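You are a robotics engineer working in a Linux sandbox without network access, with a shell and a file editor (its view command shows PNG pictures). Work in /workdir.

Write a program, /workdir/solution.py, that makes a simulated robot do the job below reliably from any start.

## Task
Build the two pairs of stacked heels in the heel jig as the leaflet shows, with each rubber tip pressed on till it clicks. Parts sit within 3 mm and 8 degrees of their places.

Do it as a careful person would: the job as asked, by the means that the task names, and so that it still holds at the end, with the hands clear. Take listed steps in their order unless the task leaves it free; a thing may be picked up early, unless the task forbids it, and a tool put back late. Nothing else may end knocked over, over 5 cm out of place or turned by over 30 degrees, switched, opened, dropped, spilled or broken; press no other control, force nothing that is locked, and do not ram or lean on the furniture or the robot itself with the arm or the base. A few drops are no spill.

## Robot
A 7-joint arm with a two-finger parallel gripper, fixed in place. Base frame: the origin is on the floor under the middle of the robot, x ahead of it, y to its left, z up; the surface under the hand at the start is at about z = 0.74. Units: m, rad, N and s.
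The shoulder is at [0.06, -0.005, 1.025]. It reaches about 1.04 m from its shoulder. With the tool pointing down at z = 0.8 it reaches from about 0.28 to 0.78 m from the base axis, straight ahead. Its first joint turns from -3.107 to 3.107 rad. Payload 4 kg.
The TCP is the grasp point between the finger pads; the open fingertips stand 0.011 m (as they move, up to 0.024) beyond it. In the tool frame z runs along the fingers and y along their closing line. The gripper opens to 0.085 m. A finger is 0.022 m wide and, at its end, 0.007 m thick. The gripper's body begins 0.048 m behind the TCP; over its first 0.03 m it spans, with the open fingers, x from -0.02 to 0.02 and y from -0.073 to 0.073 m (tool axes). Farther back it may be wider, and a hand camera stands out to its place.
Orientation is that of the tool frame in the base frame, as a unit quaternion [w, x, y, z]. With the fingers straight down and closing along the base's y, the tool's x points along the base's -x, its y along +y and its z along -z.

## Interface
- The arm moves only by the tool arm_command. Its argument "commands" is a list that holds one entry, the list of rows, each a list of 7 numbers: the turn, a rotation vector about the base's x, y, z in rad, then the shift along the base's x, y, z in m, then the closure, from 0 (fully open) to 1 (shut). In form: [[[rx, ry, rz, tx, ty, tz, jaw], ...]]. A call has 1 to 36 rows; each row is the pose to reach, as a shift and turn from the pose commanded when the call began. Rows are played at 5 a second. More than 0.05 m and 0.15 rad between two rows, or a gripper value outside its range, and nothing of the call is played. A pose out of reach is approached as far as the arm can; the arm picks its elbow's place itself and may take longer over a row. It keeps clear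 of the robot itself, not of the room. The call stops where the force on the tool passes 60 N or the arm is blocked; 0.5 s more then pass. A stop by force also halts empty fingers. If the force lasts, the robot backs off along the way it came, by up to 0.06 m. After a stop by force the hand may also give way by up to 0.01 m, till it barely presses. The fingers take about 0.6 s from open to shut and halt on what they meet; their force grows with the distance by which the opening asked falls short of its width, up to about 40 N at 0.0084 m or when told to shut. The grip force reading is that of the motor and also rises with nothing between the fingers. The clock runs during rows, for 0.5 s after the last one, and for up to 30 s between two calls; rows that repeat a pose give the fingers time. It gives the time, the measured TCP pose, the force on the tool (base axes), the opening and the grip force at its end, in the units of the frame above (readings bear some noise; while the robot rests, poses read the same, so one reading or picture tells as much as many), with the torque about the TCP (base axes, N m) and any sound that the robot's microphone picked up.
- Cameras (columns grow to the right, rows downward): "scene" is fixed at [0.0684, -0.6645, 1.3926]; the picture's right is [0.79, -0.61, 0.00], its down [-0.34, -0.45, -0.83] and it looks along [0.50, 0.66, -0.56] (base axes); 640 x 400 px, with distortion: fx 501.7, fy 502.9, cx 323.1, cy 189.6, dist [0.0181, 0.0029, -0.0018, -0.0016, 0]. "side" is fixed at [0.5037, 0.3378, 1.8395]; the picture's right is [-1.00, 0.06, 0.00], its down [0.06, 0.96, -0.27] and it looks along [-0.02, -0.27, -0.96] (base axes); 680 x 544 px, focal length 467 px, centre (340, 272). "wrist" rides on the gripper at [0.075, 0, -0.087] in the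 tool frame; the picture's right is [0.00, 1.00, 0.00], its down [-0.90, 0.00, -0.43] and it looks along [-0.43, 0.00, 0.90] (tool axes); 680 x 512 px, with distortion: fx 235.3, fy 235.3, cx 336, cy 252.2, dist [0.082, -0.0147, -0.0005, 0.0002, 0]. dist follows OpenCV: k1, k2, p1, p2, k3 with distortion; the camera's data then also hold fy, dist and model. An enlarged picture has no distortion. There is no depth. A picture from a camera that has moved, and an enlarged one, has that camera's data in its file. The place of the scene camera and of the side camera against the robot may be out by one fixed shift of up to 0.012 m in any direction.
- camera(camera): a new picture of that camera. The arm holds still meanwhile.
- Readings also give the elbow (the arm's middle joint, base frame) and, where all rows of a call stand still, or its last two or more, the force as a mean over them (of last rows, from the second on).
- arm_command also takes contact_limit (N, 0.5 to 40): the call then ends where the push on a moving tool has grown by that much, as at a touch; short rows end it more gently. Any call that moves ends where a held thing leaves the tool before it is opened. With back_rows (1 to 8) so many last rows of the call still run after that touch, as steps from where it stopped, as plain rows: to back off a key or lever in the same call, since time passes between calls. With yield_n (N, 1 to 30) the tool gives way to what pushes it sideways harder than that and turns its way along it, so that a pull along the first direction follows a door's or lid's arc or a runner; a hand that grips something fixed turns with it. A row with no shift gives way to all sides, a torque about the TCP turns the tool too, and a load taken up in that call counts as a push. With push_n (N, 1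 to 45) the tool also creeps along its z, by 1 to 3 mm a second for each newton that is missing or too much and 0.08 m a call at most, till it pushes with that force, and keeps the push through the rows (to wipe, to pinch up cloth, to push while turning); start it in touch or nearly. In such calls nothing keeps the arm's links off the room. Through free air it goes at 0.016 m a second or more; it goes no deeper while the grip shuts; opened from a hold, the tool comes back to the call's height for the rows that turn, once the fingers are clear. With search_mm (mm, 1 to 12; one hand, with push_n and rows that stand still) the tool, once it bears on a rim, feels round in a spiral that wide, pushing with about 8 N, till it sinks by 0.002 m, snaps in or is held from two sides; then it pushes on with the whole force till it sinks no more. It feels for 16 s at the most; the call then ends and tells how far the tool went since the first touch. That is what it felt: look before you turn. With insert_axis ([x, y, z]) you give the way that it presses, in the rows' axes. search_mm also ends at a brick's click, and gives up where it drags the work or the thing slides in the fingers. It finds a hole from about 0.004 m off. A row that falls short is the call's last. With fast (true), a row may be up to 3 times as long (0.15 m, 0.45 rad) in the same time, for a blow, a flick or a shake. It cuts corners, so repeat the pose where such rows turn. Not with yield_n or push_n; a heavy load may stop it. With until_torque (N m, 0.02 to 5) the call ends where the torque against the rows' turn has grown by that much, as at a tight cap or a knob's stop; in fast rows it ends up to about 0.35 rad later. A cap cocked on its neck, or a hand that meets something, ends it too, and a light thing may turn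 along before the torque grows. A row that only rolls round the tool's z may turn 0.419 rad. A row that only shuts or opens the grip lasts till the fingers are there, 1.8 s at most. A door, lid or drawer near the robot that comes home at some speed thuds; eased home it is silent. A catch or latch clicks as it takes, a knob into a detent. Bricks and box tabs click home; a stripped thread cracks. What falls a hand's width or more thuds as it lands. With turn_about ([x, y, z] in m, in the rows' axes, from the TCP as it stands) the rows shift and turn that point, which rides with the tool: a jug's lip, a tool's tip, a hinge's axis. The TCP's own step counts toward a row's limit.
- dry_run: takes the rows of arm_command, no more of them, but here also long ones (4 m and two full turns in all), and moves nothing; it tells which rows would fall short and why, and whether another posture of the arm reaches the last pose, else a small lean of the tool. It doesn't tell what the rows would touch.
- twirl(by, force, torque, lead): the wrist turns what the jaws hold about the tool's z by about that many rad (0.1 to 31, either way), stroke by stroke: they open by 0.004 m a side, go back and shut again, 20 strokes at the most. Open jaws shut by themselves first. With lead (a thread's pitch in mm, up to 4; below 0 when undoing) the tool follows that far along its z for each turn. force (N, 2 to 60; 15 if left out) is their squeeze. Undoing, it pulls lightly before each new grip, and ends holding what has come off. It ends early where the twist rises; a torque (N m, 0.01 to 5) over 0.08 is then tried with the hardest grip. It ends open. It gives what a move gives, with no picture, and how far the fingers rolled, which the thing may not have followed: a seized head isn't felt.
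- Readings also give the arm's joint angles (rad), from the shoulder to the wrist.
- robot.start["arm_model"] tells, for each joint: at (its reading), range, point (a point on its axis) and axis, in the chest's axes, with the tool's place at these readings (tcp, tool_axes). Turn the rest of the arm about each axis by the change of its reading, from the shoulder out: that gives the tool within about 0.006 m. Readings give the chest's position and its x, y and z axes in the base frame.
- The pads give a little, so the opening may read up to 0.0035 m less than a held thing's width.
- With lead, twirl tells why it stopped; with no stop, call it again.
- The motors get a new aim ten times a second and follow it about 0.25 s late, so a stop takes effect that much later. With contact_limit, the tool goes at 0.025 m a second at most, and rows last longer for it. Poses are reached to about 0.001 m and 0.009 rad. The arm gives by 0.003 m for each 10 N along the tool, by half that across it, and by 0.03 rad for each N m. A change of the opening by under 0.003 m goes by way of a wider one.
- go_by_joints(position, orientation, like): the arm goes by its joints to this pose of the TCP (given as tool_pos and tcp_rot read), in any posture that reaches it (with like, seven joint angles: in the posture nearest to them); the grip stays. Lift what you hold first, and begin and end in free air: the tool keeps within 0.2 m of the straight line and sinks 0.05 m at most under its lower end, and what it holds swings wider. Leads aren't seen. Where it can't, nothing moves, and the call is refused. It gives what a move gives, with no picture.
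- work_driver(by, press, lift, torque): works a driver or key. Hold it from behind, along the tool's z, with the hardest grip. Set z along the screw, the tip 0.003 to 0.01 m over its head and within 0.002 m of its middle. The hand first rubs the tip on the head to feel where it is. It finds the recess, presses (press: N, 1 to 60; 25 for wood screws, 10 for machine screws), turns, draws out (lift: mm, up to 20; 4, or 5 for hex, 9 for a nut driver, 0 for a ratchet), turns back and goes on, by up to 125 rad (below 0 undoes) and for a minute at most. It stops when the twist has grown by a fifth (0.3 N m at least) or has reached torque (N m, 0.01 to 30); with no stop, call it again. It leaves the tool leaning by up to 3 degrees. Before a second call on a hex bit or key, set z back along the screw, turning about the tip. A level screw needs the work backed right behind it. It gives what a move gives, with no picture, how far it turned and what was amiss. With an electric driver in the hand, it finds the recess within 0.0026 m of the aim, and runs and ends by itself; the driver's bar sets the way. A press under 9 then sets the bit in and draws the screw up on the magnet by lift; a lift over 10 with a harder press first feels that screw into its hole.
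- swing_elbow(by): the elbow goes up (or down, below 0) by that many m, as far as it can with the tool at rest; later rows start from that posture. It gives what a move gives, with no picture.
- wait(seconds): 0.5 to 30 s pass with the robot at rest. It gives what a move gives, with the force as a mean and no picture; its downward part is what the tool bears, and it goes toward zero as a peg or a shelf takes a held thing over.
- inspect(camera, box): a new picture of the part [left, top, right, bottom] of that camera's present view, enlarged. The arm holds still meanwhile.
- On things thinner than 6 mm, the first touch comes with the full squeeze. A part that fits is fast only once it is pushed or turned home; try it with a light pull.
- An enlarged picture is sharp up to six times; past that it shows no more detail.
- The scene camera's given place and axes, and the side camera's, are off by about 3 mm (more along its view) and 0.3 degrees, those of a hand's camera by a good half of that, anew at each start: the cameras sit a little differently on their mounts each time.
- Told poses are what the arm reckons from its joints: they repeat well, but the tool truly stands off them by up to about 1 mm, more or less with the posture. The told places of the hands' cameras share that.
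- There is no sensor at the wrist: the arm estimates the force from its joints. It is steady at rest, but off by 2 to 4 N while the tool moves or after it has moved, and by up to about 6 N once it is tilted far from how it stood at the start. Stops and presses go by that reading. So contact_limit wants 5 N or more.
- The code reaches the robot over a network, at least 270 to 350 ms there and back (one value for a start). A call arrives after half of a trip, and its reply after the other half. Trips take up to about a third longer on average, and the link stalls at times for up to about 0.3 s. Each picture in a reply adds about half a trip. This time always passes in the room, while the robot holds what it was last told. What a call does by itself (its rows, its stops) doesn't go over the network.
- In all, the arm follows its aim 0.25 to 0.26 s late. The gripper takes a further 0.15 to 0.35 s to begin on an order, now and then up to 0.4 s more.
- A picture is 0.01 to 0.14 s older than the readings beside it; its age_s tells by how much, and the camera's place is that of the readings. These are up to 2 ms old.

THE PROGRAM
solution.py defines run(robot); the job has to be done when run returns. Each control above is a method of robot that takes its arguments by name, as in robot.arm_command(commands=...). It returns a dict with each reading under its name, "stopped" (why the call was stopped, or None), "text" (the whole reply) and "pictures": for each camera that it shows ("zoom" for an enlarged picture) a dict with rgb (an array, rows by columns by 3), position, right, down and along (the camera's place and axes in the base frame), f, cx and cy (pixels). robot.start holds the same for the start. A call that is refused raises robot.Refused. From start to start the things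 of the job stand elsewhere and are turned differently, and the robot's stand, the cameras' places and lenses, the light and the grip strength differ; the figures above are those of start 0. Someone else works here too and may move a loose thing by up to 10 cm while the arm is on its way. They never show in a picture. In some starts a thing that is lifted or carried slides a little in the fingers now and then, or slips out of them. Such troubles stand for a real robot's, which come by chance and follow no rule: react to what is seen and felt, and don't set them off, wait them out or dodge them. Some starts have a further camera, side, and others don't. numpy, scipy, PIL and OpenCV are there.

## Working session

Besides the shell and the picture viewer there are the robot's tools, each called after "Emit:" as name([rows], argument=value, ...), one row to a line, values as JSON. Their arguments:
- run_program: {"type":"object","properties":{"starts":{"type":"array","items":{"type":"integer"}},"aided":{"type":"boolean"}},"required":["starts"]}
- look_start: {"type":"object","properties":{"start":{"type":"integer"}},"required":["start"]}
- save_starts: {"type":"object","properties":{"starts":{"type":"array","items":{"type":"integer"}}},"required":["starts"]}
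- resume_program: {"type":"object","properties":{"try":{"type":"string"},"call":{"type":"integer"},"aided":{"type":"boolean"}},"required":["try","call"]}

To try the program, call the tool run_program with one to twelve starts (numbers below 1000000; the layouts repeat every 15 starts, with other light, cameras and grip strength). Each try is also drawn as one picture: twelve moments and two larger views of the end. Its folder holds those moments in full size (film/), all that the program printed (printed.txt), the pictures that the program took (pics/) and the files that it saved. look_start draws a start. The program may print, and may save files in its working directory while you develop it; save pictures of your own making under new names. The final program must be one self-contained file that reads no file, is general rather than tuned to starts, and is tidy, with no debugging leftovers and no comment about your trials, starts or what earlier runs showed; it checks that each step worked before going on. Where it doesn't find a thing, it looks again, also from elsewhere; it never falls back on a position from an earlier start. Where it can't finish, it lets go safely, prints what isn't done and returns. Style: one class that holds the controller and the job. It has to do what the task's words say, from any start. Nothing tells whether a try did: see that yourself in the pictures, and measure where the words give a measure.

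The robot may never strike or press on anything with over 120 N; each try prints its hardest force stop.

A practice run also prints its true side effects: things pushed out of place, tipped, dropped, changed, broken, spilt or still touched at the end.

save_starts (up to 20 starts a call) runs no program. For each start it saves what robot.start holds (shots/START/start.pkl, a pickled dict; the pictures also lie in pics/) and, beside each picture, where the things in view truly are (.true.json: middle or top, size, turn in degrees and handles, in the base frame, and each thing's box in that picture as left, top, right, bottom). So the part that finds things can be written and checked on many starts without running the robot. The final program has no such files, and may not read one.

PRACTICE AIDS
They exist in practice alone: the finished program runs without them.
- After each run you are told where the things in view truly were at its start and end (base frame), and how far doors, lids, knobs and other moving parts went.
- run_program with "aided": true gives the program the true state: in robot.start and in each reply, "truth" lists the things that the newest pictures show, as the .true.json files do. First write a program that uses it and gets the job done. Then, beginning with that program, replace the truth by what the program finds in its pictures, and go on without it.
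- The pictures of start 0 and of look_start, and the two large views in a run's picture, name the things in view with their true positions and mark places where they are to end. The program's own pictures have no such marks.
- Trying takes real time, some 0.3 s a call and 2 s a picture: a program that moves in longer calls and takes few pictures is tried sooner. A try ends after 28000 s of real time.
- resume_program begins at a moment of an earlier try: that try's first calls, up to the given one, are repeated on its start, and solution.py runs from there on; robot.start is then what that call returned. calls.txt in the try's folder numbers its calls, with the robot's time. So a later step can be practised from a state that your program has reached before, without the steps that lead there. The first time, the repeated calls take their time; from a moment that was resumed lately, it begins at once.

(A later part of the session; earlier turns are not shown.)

Emit:
run_program(starts=[30,31,32,33,34,35,36,37,38,39], aided=true)

```text
start 30: the program ran to its end; ended at 802 s after 343 calls; force stops 0; side effects: sh tip on the floor; picture: runs/016_start30/film.png
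truly, at the start (base frame, m): red heel core middle [0.483, 0.289, 0.767], turned 153.0 degrees; cream heel lift middle [0.499, 0.2, 0.744], turned -90.0 degrees; brown heel lift middle [0.479, 0.017, 0.744], turned -33.0 degrees; red heel core middle [0.782, -0.341, 0.767], turned 163.0 degrees; cream heel lift middle [0.451, -0.068, 0.744], turned -25.0 degrees; brown heel lift middle [0.543, 0.104, 0.744], turned -150.0 degrees; black heel core middle [0.597, -0.264, 0.767], turned -99.0 degrees; orange heel lift middle [0.468, 0.11, 0.744], turned -175.0 degrees; grey heel lift middle [0.505, -0.312, 0.744], turned 74.0 degrees; black heel core middle [0.583, 0.467, 0.767], turned -87.0 degrees; orange heel lift middle [0.5, -0.156, 0.744], turned 127.0 degrees; grey heel lift middle [0.718, 0.283, 0.744], turned 43.0 degrees; rubber heel tip middle [0.626, 0.345, 0.744], turned -130.0 degrees; rubber heel tip middle [0.554, -0.384, 0.744], turned -14.0 degrees; rubber heel tip middle [0.491, 0.43, 0.744], turned 2.0 degrees; rubber heel tip middle [0.563, 0.001, 0.744], turned 35.0 degrees
truly, at the end (base frame, m): red heel core middle [0.63, 0.136, 0.779], turned -89.0 degrees; cream heel lift middle [0.631, 0.136, 0.788], turned -89.0 degrees; brown heel lift middle [0.633, 0.052, 0.797], turned -90.0 degrees; red heel core middle [0.63, 0.052, 0.779], turned -90.0 degrees; cream heel lift middle [0.632, 0.052, 0.788], turned -90.0 degrees; brown heel lift middle [0.632, 0.135, 0.797], turned -89.0 degrees; black heel core middle [0.63, -0.116, 0.779], turned -90.0 degrees; orange heel lift middle [0.632, -0.032, 0.788], turned -90.0 degrees; grey heel lift middle [0.632, -0.116, 0.797], turned -90.0 degrees; black heel core middle [0.631, -0.032, 0.779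], turned -90.0 degrees; orange heel lift middle [0.631, -0.116, 0.788], turned -90.0 degrees; grey heel lift middle [0.632, -0.032, 0.797], turned -89.0 degrees; rubber heel tip middle [0.632, 0.136, 0.807], turned -89.0 degrees; rubber heel tip middle [0.632, -0.116, 0.807], turned -90.0 degrees; rubber heel tip middle [-0.388, 1.21, 0.004], turned 141.0 degrees; rubber heel tip middle [0.563, 0.001, 0.744], turned 35.0 degrees
stacks [4, 3, 3, 4] drops 4 said 17 Not done: heel 3 from the left lacks its rubber ti

start 31: the program ran to its end; ended at 733 s after 313 calls; force stops 0; side effects: none; picture: runs/016_start31/film.png
truly, at the start (base frame, m): red heel core middle [0.603, 0.311, 0.767], turned -84.0 degrees; cream heel lift middle [0.447, 0.27, 0.744], turned -136.0 degrees; brown heel lift middle [0.502, -0.162, 0.744], turned -2.0 degrees; red heel core middle [0.539, -0.247, 0.767], turned 87.0 degrees; cream heel lift middle [0.523, -0.382, 0.744], turned 180.0 degrees; brown heel lift middle [0.597, 0.398, 0.744], turned 55.0 degrees; black heel core middle [0.649, -0.256, 0.767], turned -55.0 degrees; orange heel lift middle [0.426, 0.473, 0.744], turned 162.0 degrees; grey heel lift middle [0.447, -0.32, 0.744], turned -5.0 degrees; black heel core middle [0.718, 0.403, 0.767], turned 131.0 degrees; orange heel lift middle [0.465, -0.074, 0.744], turned -73.0 degrees; grey heel lift middle [0.503, 0.351, 0.744], turned -89.0 degrees; rubber heel tip middle [0.519, 0.52, 0.744], turned -12.0 degrees; rubber heel tip middle [0.386, -0.07, 0.744], turned -51.0 degrees; rubber heel tip middle [0.436, 0.177, 0.744], turned -71.0 degrees; rubber heel tip middle [0.415, 0.01, 0.744], turned -124.0 degrees
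truly, at the end (base frame, m): red heel core middle [0.58, 0.186, 0.779], turned -90.0 degrees; cream heel lift middle [0.582, 0.186, 0.788], turned -90.0 degrees; brown heel lift middle [0.583, 0.102, 0.797], turned -90.0 degrees; red heel core middle [0.58, 0.102, 0.779], turned -90.0 degrees; cream heel lift middle [0.582, 0.102, 0.788], turned -90.0 degrees; brown heel lift middle [0.582, 0.186, 0.797], turned -90.0 degrees; black heel core middle [0.581, -0.066, 0.779], turned -90.0 degrees; orange heel lift middle [0.581, 0.018, 0.788], turned -90.0 degrees; grey heel lift middle [0.583, -0.066, 0.797], turned -90.0 degrees; black heel core middle [0.58, 0.019, 0.779], turned -90.0 degrees; orange heel lift middle [0.582, -0.066, 0.788], turned -90.0 degrees; grey heel lift middle [0.581, 0.019, 0.797], turned -90.0 degrees; rubber heel tip middle [0.583, 0.102, 0.807], turned -90.0 degrees; rubber heel tip middle [0.583, -0.066, 0.807], turned -90.0 degrees; rubber heel tip middle [0.582, 0.186, 0.807], turned -90.0 degrees; rubber heel tip middle [0.582, 0.019, 0.807], turned -90.0 degrees
stacks [4, 4, 4, 4] drops 3 said 4 All four heels are built, and each tip has clicked

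start 32: the program ran to its end; ended at 772 s after 356 calls; force stops 0; side effects: none; picture: runs/016_start32/film.png
truly, at the start (base frame, m): red heel core middle [0.8, 0.377, 0.767], turned -52.0 degrees; cream heel lift middle [0.502, -0.046, 0.744], turned 179.0 degrees; brown heel lift middle [0.821, -0.442, 0.744], turned -165.0 degrees; red heel core middle [0.717, -0.386, 0.767], turned -99.0 degrees; cream heel lift middle [0.621, -0.465, 0.744], turned 144.0 degrees; brown heel lift middle [0.655, 0.233, 0.744], turned 30.0 degrees; black heel core middle [0.519, -0.278, 0.767], turned -108.0 degrees; orange heel lift middle [0.514, 0.349, 0.744], turned -47.0 degrees; grey heel lift middle [0.597, -0.385, 0.744], turned 69.0 degrees; black heel core middle [0.621, 0.361, 0.767], turned 174.0 degrees; orange heel lift middle [0.518, -0.485, 0.744], turned 39.0 degrees; grey heel lift middle [0.512, 0.227, 0.744], turned 74.0 degrees; rubber heel tip middle [0.56, 0.153, 0.744], turned -179.0 degrees; rubber heel tip middle [0.617, -0.282, 0.744], turned 116.0 degrees; rubber heel tip middle [0.572, -0.079, 0.744], turned -126.0 degrees; rubber heel tip middle [0.693, -0.273, 0.744], turned 34.0 degrees
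truly, at the end (base frame, m): red heel core middle [0.68, 0.086, 0.779], turned -90.0 degrees; cream heel lift middle [0.681, 0.003, 0.788], turned -90.0 degrees; brown heel lift middle [0.681, 0.003, 0.797], turned -90.0 degrees; red heel core middle [0.68, 0.003, 0.779], turned -90.0 degrees; cream heel lift middle [0.681, 0.086, 0.788], turned -90.0 degrees; brown heel lift middle [0.682, 0.086, 0.797], turned -90.0 degrees; black heel core middle [0.681, -0.166, 0.779], turned -90.0 degrees; orange heel lift middle [0.681, -0.082, 0.788], turned -90.0 degrees; grey heel lift middle [0.682, -0.166, 0.797], turned -90.0 degrees; black heel core middle [0.68, -0.082, 0.779], turned -90.0 degrees; orange heel lift middle [0.682, -0.166, 0.788], turned -90.0 degrees; grey heel lift middle [0.681, -0.082, 0.797], turned -90.0 degrees; rubber heel tip middle [0.682, 0.086, 0.807], turned -90.0 degrees; rubber heel tip middle [0.682, 0.003, 0.807], turned -90.0 degrees; rubber heel tip middle [0.682, -0.082, 0.807], turned -90.0 degrees; rubber heel tip middle [0.683, -0.166, 0.807], turned -90.0 degrees
stacks [4, 4, 4, 4] drops 2 said 3 All four heels are built, and each tip has clicked

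start 33: the program ran to its end; ended at 1055 s after 430 calls; force stops 0; side effects: none; picture: runs/016_start33/film.png
truly, at the start (base frame, m): red heel core middle [0.641, 0.392, 0.767], turned -9.0 degrees; cream heel lift middle [0.546, 0.352, 0.744], turned 114.0 degrees; brown heel lift middle [0.428, 0.07, 0.744], turned 23.0 degrees; red heel core middle [0.542, -0.252, 0.767], turned 108.0 degrees; cream heel lift middle [0.437, -0.142, 0.744], turned 107.0 degrees; brown heel lift middle [0.4, 0.54, 0.744], turned -5.0 degrees; black heel core middle [0.664, -0.179, 0.767], turned 153.0 degrees; orange heel lift middle [0.454, 0.361, 0.744], turned 6.0 degrees; grey heel lift middle [0.378, -0.288, 0.744], turned 117.0 degrees; black heel core middle [0.555, 0.44, 0.767], turned -100.0 degrees; orange heel lift middle [0.359, -0.129, 0.744], turned -75.0 degrees; grey heel lift middle [0.483, 0.563, 0.744], turned 86.0 degrees; rubber heel tip middle [0.386, 0.175, 0.744], turned 31.0 degrees; rubber heel tip middle [0.416, -0.025, 0.744], turned -110.0 degrees; rubber heel tip middle [0.454, 0.451, 0.744], turned 38.0 degrees; rubber heel tip middle [0.571, -0.173, 0.744], turned -178.0 degrees
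truly, at the end (base frame, m): red heel core middle [0.53, 0.237, 0.779], turned -90.0 degrees; cream heel lift middle [0.532, 0.237, 0.788], turned -90.0 degrees; brown heel lift middle [0.533, 0.153, 0.797], turned -90.0 degrees; red heel core middle [0.53, 0.153, 0.779], turned -90.0 degrees; cream heel lift middle [0.532, 0.152, 0.788], turned -90.0 degrees; brown heel lift middle [0.532, 0.236, 0.797], turned -90.0 degrees; black heel core middle [0.53, -0.016, 0.779], turned -90.0 degrees; orange heel lift middle [0.532, 0.068, 0.788], turned -90.0 degrees; grey heel lift middle [0.532, -0.016, 0.797], turned -90.0 degrees; black heel core middle [0.53, 0.068, 0.779], turned -90.0 degrees; orange heel lift middle [0.532, -0.016, 0.788], turned -90.0 degrees; grey heel lift middle [0.531, 0.068, 0.797], turned -90.0 degrees; rubber heel tip middle [0.532, 0.152, 0.807], turned -90.0 degrees; rubber heel tip middle [0.533, -0.016, 0.807], turned -90.0 degrees; rubber heel tip middle [0.532, 0.237, 0.807], turned -90.0 degrees; rubber heel tip middle [0.532, 0.068, 0.807], turned -90.0 degrees
stacks [4, 4, 4, 4] drops 4 said 5 All four heels are built, and each tip has clicked

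start 34: the program ran to its end; ended at 859 s after 367 calls; force stops 0; side effects: none; picture: runs/016_start34/film.png
truly, at the start (base frame, m): red heel core middle [0.706, 0.222, 0.767], turned -159.0 degrees; cream heel lift middle [0.647, 0.335, 0.744], turned 126.0 degrees; brown heel lift middle [0.386, -0.161, 0.744], turned -44.0 degrees; red heel core middle [0.676, -0.363, 0.767], turned -111.0 degrees; cream heel lift middle [0.465, -0.251, 0.744], turned -100.0 degrees; brown heel lift middle [0.444, -0.013, 0.744], turned 7.0 degrees; black heel core middle [0.55, -0.352, 0.767], turned -78.0 degrees; orange heel lift middle [0.614, 0.201, 0.744], turned -151.0 degrees; grey heel lift middle [0.551, -0.459, 0.744], turned -46.0 degrees; black heel core middle [0.496, 0.247, 0.767], turned 32.0 degrees; orange heel lift middle [0.449, -0.334, 0.744], turned 3.0 degrees; grey heel lift middle [0.549, 0.406, 0.744], turned 88.0 degrees; rubber heel tip middle [0.441, 0.161, 0.744], turned 84.0 degrees; rubber heel tip middle [0.595, -0.264, 0.744], turned -64.0 degrees; rubber heel tip middle [0.481, -0.113, 0.744], turned 53.0 degrees; rubber heel tip middle [0.47, 0.089, 0.744], turned -38.0 degrees
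truly, at the end (base frame, m): red heel core middle [0.58, 0.086, 0.779], turned -88.0 degrees; cream heel lift middle [0.581, 0.086, 0.788], turned -90.0 degrees; brown heel lift middle [0.581, 0.087, 0.797], turned -90.0 degrees; red heel core middle [0.58, 0.002, 0.779], turned -90.0 degrees; cream heel lift middle [0.581, 0.002, 0.788], turned -90.0 degrees; brown heel lift middle [0.581, 0.002, 0.797], turned -90.0 degrees; black heel core middle [0.58, -0.166, 0.779], turned -90.0 degrees; orange heel lift middle [0.582, -0.082, 0.788], turned -91.0 degrees; grey heel lift middle [0.582, -0.166, 0.797], turned -90.0 degrees; black heel core middle [0.58, -0.081, 0.779], turned -91.0 degrees; orange heel lift middle [0.581, -0.166, 0.788], turned -90.0 degrees; grey heel lift middle [0.581, -0.082, 0.797], turned -91.0 degrees; rubber heel tip middle [0.582, 0.002, 0.807], turned -90.0 degrees; rubber heel tip middle [0.582, -0.166, 0.807], turned -89.0 degrees; rubber heel tip middle [0.582, -0.081, 0.807], turned -91.0 degrees; rubber heel tip middle [0.582, 0.086, 0.807], turned -90.0 degrees
stacks [4, 4, 4, 4] drops 2 said 4 All four heels are built, and each tip has clicked

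start 35: the program ran to its end; ended at 776 s after 315 calls; force stops 0; side effects: none; picture: runs/016_start35/film.png
truly, at the start (base frame, m): red heel core middle [0.591, 0.222, 0.767], turned 97.0 degrees; cream heel lift middle [0.389, 0.15, 0.744], turned 60.0 degrees; brown heel lift middle [0.559, -0.38, 0.744], turned -32.0 degrees; red heel core middle [0.564, -0.518, 0.767], turned 45.0 degrees; cream heel lift middle [0.399, -0.293, 0.744], turned 132.0 degrees; brown heel lift middle [0.483, 0.296, 0.744], turned -115.0 degrees; black heel core middle [0.507, -0.28, 0.767], turned -156.0 degrees; orange heel lift middle [0.385, 0.245, 0.744], turned -172.0 degrees; grey heel lift middle [0.474, -0.431, 0.744], turned -125.0 degrees; black heel core middle [0.499, 0.382, 0.767], turned 174.0 degrees; orange heel lift middle [0.399, -0.497, 0.744], turned -177.0 degrees; grey heel lift middle [0.416, 0.075, 0.744], turned -86.0 degrees; rubber heel tip middle [0.614, 0.352, 0.744], turned -54.0 degrees; rubber heel tip middle [0.328, -0.21, 0.744], turned -77.0 degrees; rubber heel tip middle [0.44, -0.082, 0.744], turned 35.0 degrees; rubber heel tip middle [0.427, -0.199, 0.744], turned -114.0 degrees
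truly, at the end (base frame, m): red heel core middle [0.53, 0.086, 0.779], turned -90.0 degrees; cream heel lift middle [0.532, 0.087, 0.788], turned -90.0 degrees; brown heel lift middle [0.532, 0.002, 0.797], turned -90.0 degrees; red heel core middle [0.53, 0.002, 0.779], turned -90.0 degrees; cream heel lift middle [0.532, 0.002, 0.788], turned -90.0 degrees; brown heel lift middle [0.531, 0.086, 0.797], turned -90.0 degrees; black heel core middle [0.53, -0.165, 0.779], turned -90.0 degrees; orange heel lift middle [0.531, -0.081, 0.788], turned -90.0 degrees; grey heel lift middle [0.474, -0.431, 0.744], turned -125.0 degrees; black heel core middle [0.53, -0.082, 0.779], turned -90.0 degrees; orange heel lift middle [0.532, -0.165, 0.788], turned -90.0 degrees; grey heel lift middle [0.532, -0.082, 0.797], turned -90.0 degrees; rubber heel tip middle [0.614, 0.352, 0.744], turned -54.0 degrees; rubber heel tip middle [0.328, -0.21, 0.744], turned -77.0 degrees; rubber heel tip middle [0.44, -0.082, 0.744], turned 35.0 degrees; rubber heel tip middle [0.427, -0.199, 0.744], turned -114.0 degrees
stacks [3, 3, 3, 2] drops 3 said 16 Stopped with 11 of 16 parts fitted: the arm fell s

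start 36: the program ran to its end; ended at 825 s after 345 calls; force stops 0; side effects: none; picture: runs/016_start36/film.png
truly, at the start (base frame, m): red heel core middle [0.423, 0.126, 0.767], turned -131.0 degrees; cream heel lift middle [0.504, 0.362, 0.744], turned 80.0 degrees; brown heel lift middle [0.52, -0.439, 0.744], turned 139.0 degrees; red heel core middle [0.629, -0.399, 0.767], turned 160.0 degrees; cream heel lift middle [0.438, -0.379, 0.744], turned -119.0 degrees; brown heel lift middle [0.72, 0.276, 0.744], turned 175.0 degrees; black heel core middle [0.435, -0.504, 0.767], turned -20.0 degrees; orange heel lift middle [0.611, 0.278, 0.744], turned 32.0 degrees; grey heel lift middle [0.477, -0.205, 0.744], turned -154.0 degrees; black heel core middle [0.43, 0.34, 0.767], turned -2.0 degrees; orange heel lift middle [0.537, -0.291, 0.744], turned -117.0 degrees; grey heel lift middle [0.636, 0.393, 0.744], turned -78.0 degrees; rubber heel tip middle [0.515, 0.198, 0.744], turned -111.0 degrees; rubber heel tip middle [0.424, -0.12, 0.744], turned 101.0 degrees; rubber heel tip middle [0.409, 0.036, 0.744], turned 111.0 degrees; rubber heel tip middle [0.495, -0.11, 0.744], turned -1.0 degrees
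truly, at the end (base frame, m): red heel core middle [0.58, 0.086, 0.779], turned -90.0 degrees; cream heel lift middle [0.581, 0.086, 0.788], turned -90.0 degrees; brown heel lift middle [0.581, 0.003, 0.797], turned -90.0 degrees; red heel core middle [0.58, 0.002, 0.779], turned -90.0 degrees; cream heel lift middle [0.581, 0.002, 0.788], turned -90.0 degrees; brown heel lift middle [0.582, 0.085, 0.797], turned -90.0 degrees; black heel core middle [0.58, -0.166, 0.779], turned -90.0 degrees; orange heel lift middle [0.582, -0.082, 0.788], turned -90.0 degrees; grey heel lift middle [0.581, -0.165, 0.797], turned -90.0 degrees; black heel core middle [0.58, -0.082, 0.779], turned -90.0 degrees; orange heel lift middle [0.581, -0.165, 0.788], turned -90.0 degrees; grey heel lift middle [0.583, -0.082, 0.797], turned -90.0 degrees; rubber heel tip middle [0.582, 0.086, 0.807], turned -90.0 degrees; rubber heel tip middle [0.582, -0.082, 0.807], turned -90.0 degrees; rubber heel tip middle [0.582, 0.002, 0.807], turned -89.0 degrees; rubber heel tip middle [0.582, -0.166, 0.807], turned -89.0 degrees
stacks [4, 4, 4, 4] drops 2 said 3 All four heels are built, and each tip has clicked

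start 37: the program ran to its end; ended at 923 s after 402 calls; force stops 0; side effects: none; picture: runs/016_start37/film.png
truly, at the start (base frame, m): red heel core middle [0.642, 0.363, 0.767], turned -83.0 degrees; cream heel lift middle [0.466, 0.54, 0.744], turned 62.0 degrees; brown heel lift middle [0.539, -0.254, 0.744], turned -111.0 degrees; red heel core middle [0.744, -0.281, 0.767], turned -36.0 degrees; cream heel lift middle [0.624, -0.189, 0.744], turned 167.0 degrees; brown heel lift middle [0.499, 0.392, 0.744], turned 55.0 degrees; black heel core middle [0.571, -0.108, 0.767], turned -88.0 degrees; orange heel lift middle [0.747, 0.44, 0.744], turned 39.0 degrees; grey heel lift middle [0.541, -0.365, 0.744], turned -63.0 degrees; black heel core middle [0.611, 0.448, 0.767], turned 148.0 degrees; orange heel lift middle [0.493, -0.028, 0.744], turned -36.0 degrees; grey heel lift middle [0.446, 0.265, 0.744], turned 1.0 degrees; rubber heel tip middle [0.444, 0.143, 0.744], turned 112.0 degrees; rubber heel tip middle [0.747, -0.178, 0.744], turned -22.0 degrees; rubber heel tip middle [0.535, 0.2, 0.744], turned 27.0 degrees; rubber heel tip middle [0.533, 0.088, 0.744], turned 86.0 degrees
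truly, at the end (base frame, m): red heel core middle [0.63, 0.236, 0.779], turned -90.0 degrees; cream heel lift middle [0.632, 0.152, 0.788], turned -89.0 degrees; brown heel lift middle [0.631, 0.151, 0.797], turned -89.0 degrees; red heel core middle [0.63, 0.152, 0.779], turned -89.0 degrees; cream heel lift middle [0.632, 0.236, 0.788], turned -89.0 degrees; brown heel lift middle [0.632, 0.236, 0.797], turned -90.0 degrees; black heel core middle [0.63, -0.016, 0.779], turned -90.0 degrees; orange heel lift middle [0.632, 0.068, 0.788], turned -90.0 degrees; grey heel lift middle [0.632, -0.016, 0.797], turned -91.0 degrees; black heel core middle [0.63, 0.068, 0.779], turned -90.0 degrees; orange heel lift middle [0.632, -0.016, 0.788], turned -90.0 degrees; grey heel lift middle [0.633, 0.068, 0.797], turned -90.0 degrees; rubber heel tip middle [0.632, 0.152, 0.807], turned -90.0 degrees; rubber heel tip middle [0.633, -0.016, 0.807], turned -91.0 degrees; rubber heel tip middle [0.633, 0.236, 0.807], turned -90.0 degrees; rubber heel tip middle [0.633, 0.068, 0.807], turned -90.0 degrees
stacks [4, 4, 4, 4] drops 3 said 4 All four heels are built, and each tip has clicked

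start 38: the program ran to its end; ended at 866 s after 376 calls; force stops 0; side effects: none; picture: runs/016_start38/film.png
truly, at the start (base frame, m): red heel core middle [0.556, 0.169, 0.767], turned 90.0 degrees; cream heel lift middle [0.665, 0.32, 0.744], turned -50.0 degrees; brown heel lift middle [0.56, -0.387, 0.744], turned -1.0 degrees; red heel core middle [0.571, -0.481, 0.767], turned -32.0 degrees; cream heel lift middle [0.671, -0.46, 0.744], turned 4.0 degrees; brown heel lift middle [0.48, 0.151, 0.744], turned -82.0 degrees; black heel core middle [0.664, -0.332, 0.767], turned 27.0 degrees; orange heel lift middle [0.616, 0.24, 0.744], turned -11.0 degrees; grey heel lift middle [0.433, -0.355, 0.744], turned -176.0 degrees; black heel core middle [0.695, 0.221, 0.767], turned -21.0 degrees; orange heel lift middle [0.44, -0.283, 0.744], turned -96.0 degrees; grey heel lift middle [0.52, 0.273, 0.744], turned -132.0 degrees; rubber heel tip middle [0.445, 0.063, 0.744], turned -109.0 degrees; rubber heel tip middle [0.466, -0.498, 0.744], turned -124.0 degrees; rubber heel tip middle [0.415, -0.075, 0.744], turned 125.0 degrees; rubber heel tip middle [0.482, -0.147, 0.744], turned -171.0 degrees
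truly, at the end (base frame, m): red heel core middle [0.58, 0.036, 0.779], turned -91.0 degrees; cream heel lift middle [0.581, 0.036, 0.788], turned -90.0 degrees; brown heel lift middle [0.581, -0.048, 0.797], turned -91.0 degrees; red heel core middle [0.58, -0.048, 0.779], turned -90.0 degrees; cream heel lift middle [0.581, -0.047, 0.788], turned -90.0 degrees; brown heel lift middle [0.582, 0.037, 0.797], turned -91.0 degrees; black heel core middle [0.581, -0.216, 0.779], turned -90.0 degrees; orange heel lift middle [0.581, -0.131, 0.788], turned -90.0 degrees; grey heel lift middle [0.582, -0.216, 0.797], turned -90.0 degrees; black heel core middle [0.58, -0.132, 0.779], turned -91.0 degrees; orange heel lift middle [0.583, -0.216, 0.788], turned -90.0 degrees; grey heel lift middle [0.582, -0.132, 0.797], turned -90.0 degrees; rubber heel tip middle [0.582, 0.036, 0.807], turned -90.0 degrees; rubber heel tip middle [0.583, -0.216, 0.807], turned -90.0 degrees; rubber heel tip middle [0.582, -0.048, 0.807], turned -90.0 degrees; rubber heel tip middle [0.582, -0.132, 0.807], turned -90.0 degrees
stacks [4, 4, 4, 4] drops 4 said 5 All four heels are built, and each tip has clicked

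start 39: the program ran to its end; ended at 1265 s after 481 calls; force stops 0; side effects: none; picture: runs/016_start39/film.png
truly, at the start (base frame, m): red heel core middle [0.582, 0.513, 0.767], turned -87.0 degrees; cream heel lift middle [0.743, 0.46, 0.744], turned -110.0 degrees; brown heel lift middle [0.584, -0.361, 0.744], turned -142.0 degrees; red heel core middle [0.604, -0.196, 0.767], turned -122.0 degrees; cream heel lift middle [0.428, -0.324, 0.744], turned -41.0 degrees; brown heel lift middle [0.649, 0.312, 0.744], turned -111.0 degrees; black heel core middle [0.739, -0.259, 0.767], turned -63.0 degrees; orange heel lift middle [0.47, 0.264, 0.744], turned -5.0 degrees; grey heel lift middle [0.471, -0.152, 0.744], turned -109.0 degrees; black heel core middle [0.47, 0.149, 0.767], turned 99.0 degrees; orange heel lift middle [0.464, -0.049, 0.744], turned -46.0 degrees; grey heel lift middle [0.499, 0.502, 0.744], turned 1.0 degrees; rubber heel tip middle [0.455, 0.028, 0.744], turned -102.0 degrees; rubber heel tip middle [0.547, -0.077, 0.744], turned 5.0 degrees; rubber heel tip middle [0.558, 0.371, 0.744], turned -96.0 degrees; rubber heel tip middle [0.552, 0.203, 0.744], turned -77.0 degrees
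truly, at the end (base frame, m): red heel core middle [0.63, 0.186, 0.779], turned -90.0 degrees; cream heel lift middle [0.632, 0.187, 0.788], turned -90.0 degrees; brown heel lift middle [0.631, 0.102, 0.797], turned -90.0 degrees; red heel core middle [0.63, 0.102, 0.779], turned -90.0 degrees; cream heel lift middle [0.632, 0.102, 0.788], turned -90.0 degrees; brown heel lift middle [0.632, 0.186, 0.797], turned -90.0 degrees; black heel core middle [0.63, -0.066, 0.779], turned -91.0 degrees; orange heel lift middle [0.632, 0.019, 0.788], turned -90.0 degrees; grey heel lift middle [0.632, -0.065, 0.797], turned -90.0 degrees; black heel core middle [0.63, 0.018, 0.779], turned -90.0 degrees; orange heel lift middle [0.631, -0.066, 0.788], turned -93.0 degrees; grey heel lift middle [0.632, 0.019, 0.797], turned -90.0 degrees; rubber heel tip middle [0.632, 0.018, 0.807], turned -90.0 degrees; rubber heel tip middle [0.632, -0.066, 0.807], turned -90.0 degrees; rubber heel tip middle [0.633, 0.186, 0.807], turned -90.0 degrees; rubber heel tip middle [0.632, 0.102, 0.807], turned -89.0 degrees
stacks [4, 4, 4, 4] drops 5 said 8 All four heels are built, and each tip has clicked
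```

```bash
cd /workdir && grep -n "DROP\|PRINT\|take_in \[" runs/016_start30/log.txt | cut -c1-200 | head -30; n=$(grep -n "DROP" runs/016_start30/log.txt | tail -1 | cut -d: -f1); sed -n "$((n-12)),$((n+4))p" runs/016_start30/log.txt | cut -c1-260
```

```text
157:>> take_in [red [ 0.6782 -0.3376  0.7395] yaw 136.6 z [0.001 0.001 1.   ] sc 0.95 sh 0.66 me 0.00]
295:DROP brown lift near [0.6053 0.1302 0.8528] jig frame [-0.12   -0.028   0.1134]
297:PRINT Setback: the brown lift slipped out of the fingers
320:>> take_in [brown [0.5491 0.1008 0.7398] yaw -117.1 z [-0.01  -0.014  1.   ] sc 0.92 sh 0.80 me 0.92]
342:DROP brown lift near [0.6314 0.0521 0.8414] jig frame [-0.0419 -0.002   0.102 ]
344:PRINT Setback: the brown lift slipped out of the fingers
367:>> take_in [brown [0.6346 0.0511 0.7922] yaw -90.4 z [-0.015 -0.006  1.   ] sc 0.77 sh 0.66 me 0.77]
418:>> take_in [brown [0.5324 0.1006 0.7395] yaw -77.4 z [ 0.    -0.001  1.   ] sc 0.97 sh 0.99 me 0.00]
462:>> take_in [grey [0.6932 0.2945 0.7395] yaw 115.2 z [-0.001  0.002  1.   ] sc 0.86 sh 0.93 me 0.00]
478:DROP grey lift near [0.4728 0.1438 0.7833] jig frame [-0.1338 -0.1605  0.0439]
480:PRINT Setback: the grey lift slipped out of the fingers
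503:>> take_in [grey [0.4647 0.1556 0.7397] yaw 138.4 z [-0.008  0.001  1.   ] sc 0.84 sh 0.84 me 0.81]
598:DROP rubber tip near [0.6042 0.0521 0.8425] jig frame [-0.0418 -0.0291  0.1031]
600:PRINT Setback: the rubber tip slipped out of the fingers
623:>> take_in [rubber [ 0.6583 -0.028   0.7644] yaw -82.1 z [ 1.     0.001 -0.012] sc 0.54 sh 0.37 me 0.29]
633:PRINT Setback: the rubber tip cannot be grasped
638:PRINT Setback: the rubber tip cannot be grasped
643:PRINT Setback: the rubber tip cannot be grasped
648:PRINT Setback: the rubber tip cannot be grasped
653:PRINT Setback: the rubber tip cannot be grasped
658:PRINT Setback: the rubber tip cannot be grasped
663:PRINT Setback: the rubber tip cannot be grasped
668:PRINT Setback: the rubber tip cannot be grasped
673:PRINT Setback: the rubber tip cannot be grasped
678:PRINT Setback: the rubber tip cannot be grasped
683:PRINT Setback: the rubber tip cannot be grasped
690:PRINT Not done: heel 2 from the left lacks its rubber tip.
691:PRINT Not done: heel 3 from the left lacks its rubber tip.
>> pick grasp[[rubber [0.4906 0.4318 0.7394] yaw 2.2 z [-0.  0.  1.] sc 0.93 sh 0.96 me 0.00] ang 0 tilt 0 m 0.008 w 0.0448 pose [ 0.4906  0.4302  0.763   0.0386 -0.      0.    ]]
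#296 t=697.3 arm_command (21, [0.0132, 0.0092, 1.6065, -0.1419, 0.5459, -0.0779, 0.2869]) {} p [0.4906, 0.4297, 0.803] F [1.2, -0.2, -0.9] w 0.0602 0.1 q [0.66, 0.96, -0.26, 1.16, 0.25, 1.05, -0.91]  
>> confirm [rubber [0.4906 0.4318 0.7394] yaw 2.2 z [-0.  0.  1.] sc 0.93 sh 0.96 me 0.00]
#297 t=697.3 picture 75
>> scan rec
<< scan cpu 0.2 (2, [])
<< confirm cpu 0.3 [rubber [0.4901 0.4321 0.7394] yaw 2.0 z [-0.  0.  1.] sc 0.90 sh 0.96 me 0.00]
#298 t=699.5 arm_command (2, [0.006, 0.0001, 0.0006, -0.0004, 0.0008, -0.025, 0.2869]) {} p [0.4902, 0.4302, 0.7785] F [0.8, -0.3, -1.4] w 0.0602 0.0 q [0.66, 0.99, -0.26, 1.19, 0.25, 0.99, -0.91]  
#299 t=701.2 arm_command (4, [-0.008, -0.0001, 0.0026, -0.0, 0.0003, -0.0155, 0.2869]) {'contact_limit': 7} p [0.4904, 0.4312, 0.7631] F [0.9, 0.3, -1.1] w 0.0602 0.1 q [0.67, 1.01, -0.25, 1.19, 0.26, 0.97, -0.91]  
#300 t=703.6 arm_command (3, [0.0, 0.0, 0.0, 0.0, 0.0, 0.0, 1.0]) {} p [0.4904, 0.4312, 0.7635] F [1.0, 0.1, 1.3] w 0.0445 43.0 q [0.67, 1.01, -0.25, 1.19, 0.26, 0.97, -0.91]  
<< pick cpu 0.3 [rubber [-0.0003 -0.0016  0.0241] yaw 0.2 z [ 0.002 -0.002 -1.   ] sc 0.90 sh 0.96 me 0.00]
>> fit 1
DROP rubber tip near [0.6042 0.0521 0.8425] jig frame [-0.0418 -0.0291  0.1031]
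#301 t=710.5 arm_command (23, [0.0, 0.0, -1.604, 0.1413, -0.3791, 0.079, 1.0]) {} p [0.6321, 0.0519, 0.8519] F [1.2, -1.2, -1.4] w 0.0771 0.0 q [0.16, 0.8, 0.14, 1.29, -0.12, 1.06, -1.57] HEARD thud, thud, thud STOP the held thing left the tool (simulated)
PRINT Setback: the rubber tip slipped out of the fingers
>> back_off
#302 t=712.0 arm_command (1, [0.0, -0.0, 0.0, 0.0, 0.0, 0.0125, 1.0]) {} p [0.6317, 0.0519, 0.8642] F [0.7, -1.1, -1.3] w 0.0 33.4 q [0.16, 0.78, 0.14, 1.28, -0.11, 1.08, -1.57]  
```

```bash
cd /workdir && grep -n "DROP\|PRINT\|take_in \[" runs/016_start35/log.txt | cut -c1-200 | head -14; n=$(grep -n "fell short" runs/016_start35/log.txt | head -1 | cut -d: -f1); sed -n "$((n-32)),$((n+12))p" runs/016_start35/log.txt | cut -c1-260
```

```text
79:DROP black core near [ 0.5305 -0.1658  0.8181] jig frame [ 0.1265 -0.0032  0.0784]
81:PRINT Setback: the black core slipped out of the fingers
104:>> take_in [black [ 0.5398 -0.1642  0.7567] yaw -89.3 z [-0.158 -0.013  0.987] sc 0.83 sh 0.84 me 0.83]
128:>> take_in [black [ 0.5244 -0.2814  0.7397] yaw -120.7 z [-0. -0.  1.] sc 0.80 sh 0.80 me 0.83]
223:>> take_in [red [ 0.5486 -0.5015  0.7398] yaw 44.8 z [0.003 0.003 1.   ] sc 0.87 sh 0.84 me 0.00]
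341:DROP orange lift near [ 0.532  -0.1655  0.8414] jig frame [ 0.1262 -0.0017  0.1017]
343:PRINT Setback: the orange lift slipped out of the fingers
366:>> take_in [orange [ 0.5344 -0.1642  0.7838] yaw -90.0 z [-0.014  0.     1.   ] sc 0.77 sh 0.86 me 0.76]
438:DROP brown lift near [0.5311 0.0028 0.8431] jig frame [-0.0421 -0.0022  0.1034]
440:PRINT Setback: the brown lift slipped out of the fingers
463:>> take_in [brown [ 0.4122 -0.0036  0.7487] yaw -50.2 z [-0.018  0.007 -1.   ] sc 0.92 sh 0.90 me 0.92]
507:>> take_in [brown [0.3948 0.0235 0.74  ] yaw 76.3 z [-0.011 -0.006  1.   ] sc 0.95 sh 0.92 me 0.95]
545:PRINT Setback: the arm fell short of a pose
552:PRINT Setback: the arm fell short of a pose
>> scan rec
<< scan cpu 0.5 (6, [])
<< find_fallen cpu 33.8 None
<< seek cpu 33.8 None
>> pick grasp[[brown [0.3952 0.0229 0.7397] yaw 76.2 z [-0. -0.  1.] sc 0.97 sh 0.95 me 0.00] ang 180 tilt 0 m 0.008 w 0.0465 pose [ 0.3971  0.0225  0.763  -1.8115  0.     -0.    ]]
#261 t=685.7 arm_command (20, [-0.0049, -0.001, -1.6474, 0.0496, -0.1549, -0.1177, 0.2661]) {} p [0.3969, 0.0229, 0.8031] F [-0.3, -0.9, -0.9] w 0.0621 0.0 q [-2.47, -0.68, -2.2, 2.17, -0.86, 0.73, -0.95]  
>> confirm [brown [0.3952 0.0229 0.7397] yaw 76.2 z [-0. -0.  1.] sc 0.97 sh 0.95 me 0.00]
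#262 t=685.7 picture 69
>> scan rec
<< scan cpu 0.2 (6, [])
<< confirm cpu 0.3 [brown [0.3945 0.0232 0.7397] yaw 76.3 z [-0. -0.  1.] sc 0.91 sh 0.93 me 0.00]
#263 t=687.6 arm_command (2, [0.0028, -0.0003, -0.001, -0.0005, -0.0002, -0.0251, 0.2661]) {} p [0.3964, 0.0228, 0.7782] F [-1.0, -1.2, -0.5] w 0.0621 0.1 q [-2.53, -0.72, -2.28, 2.19, -0.94, 0.66, -0.88]  
#264 t=689.3 arm_command (4, [0.0028, -0.0003, -0.001, 0.0, -0.0001, -0.0152, 0.2661]) {'contact_limit': 7} p [0.3964, 0.0232, 0.7625] F [-0.4, 0.9, 0.2] w 0.0621 0.1 q [-2.56, -0.75, -2.32, 2.2, -1.0, 0.63, -0.82]  
#265 t=691.7 arm_command (3, [0.0, -0.0, -0.0, 0.0, 0.0, 0.0, 1.0]) {} p [0.3967, 0.023, 0.7627] F [-0.2, -0.2, -1.0] w 0.0464 31.6 q [-2.57, -0.75, -2.32, 2.2, -1.0, 0.64, -0.82]  
<< pick cpu 0.3 [brown [0.0004 0.002  0.023 ] yaw 179.7 z [-0.002  0.003 -1.   ] sc 0.91 sh 0.93 me 0.00]
>> fit 1
#266 t=697.2 arm_command (23, [-0.0, -0.0, 2.3806, 0.0384, -0.0146, 0.065, 1.0]) {} p [0.4351, 0.0079, 0.8281] F [-1.1, -0.5, -0.7] w 0.0464 31.4 q [-2.69, -0.57, -2.46, 2.04, -0.54, 0.71, 1.13]  
#267 t=701.1 arm_command (15, [0.0, -0.0, 1.0024, 0.0962, -0.006, 0.014, 1.0]) {} p [0.5314, 0.0026, 0.8419] F [-1.3, -0.3, -1.2] w 0.0464 32.2 q [-2.73, -0.72, -2.42, 1.7, -0.56, 0.94, 2.1]  
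#268 t=701.1 picture 70
>> check_hold rec
<< check_hold cpu 0.0 [brown [0.0001 0.0013 0.0221] yaw 179.8 z [ 0.011 -0.002 -1.   ] sc 0.91 sh 0.93 me 0.00]
   rims [ 0.303  -0.2783  0.     -0.    ] 1.0
#269 t=703.0 arm_command (2, [0.0135, 0.0023, 0.0013, 0.001, -0.0005, -0.006, 1.0]) {} p [0.5318, 0.0019, 0.8358] F [-0.4, -0.5, -0.7] w 0.0464 31.9 q [-2.75, -0.73, -2.44, 1.7, -0.58, 0.94, 2.12]  
#270 t=704.2 arm_command (2, [-0.0006, -0.0005, -0.0002, 0.0006, 0.0002, -0.0049, 1.0]) {} p [0.532, 0.002, 0.831] F [0.1, -0.9, 1.3] w 0.0464 32.1 q [-2.75, -0.74, -2.44, 1.7, -0.59, 0.93, 2.12]  
#271 t=706.6 arm_command (6, [-0.0006, -0.0005, -0.0002, 0.0004, 0.0001, -0.0211, 1.0]) {'contact_limit': 9} p [0.5324, 0.0023, 0.8155] F [-0.3, -0.6, 1.5] w 0.0464 31.7 q [-2.77, -0.76, -2.47, 1.71, -0.6, 0.89, 2.13]  STOP stopped in row 6: the force on the t
#272 t=708.4 arm_command (3, [0.0, -0.0, 0.0, 0.0, 0.0, 0.0, 0.2676]) {} p [0.5325, 0.0024, 0.8156] F [-0.2, -0.2, 0.5] w 0.0621 0.1 q [-2.77, -0.76, -2.47, 1.71, -0.6, 0.89, 2.13]  
#273 t=709.9 arm_command (3, [-0.0, 0.0, -0.0, 0.0, 0.0, 0.06, 0.2676]) {} p [0.5331, 0.0022, 0.8753] F [-0.8, -0.9, -1.2] w 0.0621 0.0 q [-2.73, -0.67, -2.4, 1.65, -0.52, 1.03, 2.07]  
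#274 t=709.9 picture 71
<< fit cpu 0.3 None
>> pick grasp[[grey [ 0.4763 -0.4321  0.7397] yaw -125.5 z [-0.  0.  1.] sc 0.92 sh 0.89 me 0.00] ang 0 tilt 0 m 0.008 w 0.0465 pose [ 0.4747 -0.4309  0.763  -2.1911  0.      0.    ]]
#275 t=715.8 arm_command (23, [-0.0051, 0.0106, -2.7231, -0.0423, -0.3136, -0.0149, 0.2661]) {} p [0.4966, -0.2696, 0.8625] F [-1.1, 0.1, 0.3] w 0.0621 0.0 q [-3.06, -1.23, -1.53, 1.52, -1.23, 1.62, 0.66]  
#276 t=716.8 arm_command (12, [0.0033, 0.0005, -1.0374, -0.0161, -0.1195, -0.0574, 0.2661]) {} p [0.4959, -0.2691, 0.862] F [-0.5, -0.2, -0.8] w 0.0621 0.1 q [-3.06, -1.23, -1.53, 1.52, -1.23, 1.62, 0.66]  
PRINT Setback: the arm fell short of a pose
>> back_off
#277 t=717.9 arm_command (1, [-0.0, 0.0, 0.0, 0.0, 0.0, 0.0027, 0.2661]) {} p [0.4961, -0.2692, 0.8651] F [-0.3, -0.2, -1.9] w 0.0621 0.0 q [-3.06, -1.23, -1.52, 1.52, -1.23, 1.62, 0.65]  
#278 t=719.7 arm_command (3, [0.0, -0.0, -0.0, 0.0, 0.0, 0.0, 0.0]) {} p [0.4961, -0.2691, 0.8648] F [-1.0, 0.5, -1.9] w 0.0852 0.1 q [-3.06, -1.23, -1.52, 1.52, -1.23, 1.62, 0.65]  
<< back_off cpu 0.0 None
>> pick grasp[[grey [ 0.4763 -0.4321  0.7397] yaw -125.5 z [-0.  0.  1.] sc 0.92 sh 0.89 me 0.00] ang 180 tilt 0 m 0.008 w 0.0465 pose [ 0.4747 -0.4309  0.763   0.9505 -0.     -0.    ]]
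#279 t=721.7 arm_command (20, [0.004, 0.0072, 1.7471, -0.0214, -0.1618, -0.0618, 0.2661]) {} p [0.4958, -0.2706, 0.8646] F [-0.6, 1.1, 0.4] w 0.0627 0.0 q [-3.06, -1.23, -1.53, 1.51, -1.23, 1.62, 0.66]  
PRINT Setback: the arm fell short of a pose
>> back_off
#280 t=722.8 arm_command (1, [0.0, 0.0, -0.0, 0.0, 0.0, 0.0001, 0.2661]) {} p [0.4958, -0.2705, 0.8647] F [-0.6, 1.0, 0.2] w 0.0627 0.0 q [-3.06, -1.23, -1.53, 1.51, -1.23, 1.62, 0.66]  
#281 t=724.6 arm_command (3, [0.0, 0.0, 0.0, 0.0, 0.0, 0.0, 0.0]) {} p [0.4958, -0.2705, 0.8647] F [-0.9, 0.5, 0.0] w 0.0848 0.1 q [-3.06, -1.23, -1.53, 1.51, -1.23, 1.62, 0.66]  
<< back_off cpu 0.0 None
>> pick grasp[[grey [ 0.4763 -0.4321  0.7397] yaw -125.5 z [-0.  0.  1.] sc 0.92 sh 0.89 me 0.00] ang 180 tilt 0 m 0.008 w 0.0465 pose [ 0.4747 -0.4309  0.763   0.9505 -0.     -0.    ]]
```

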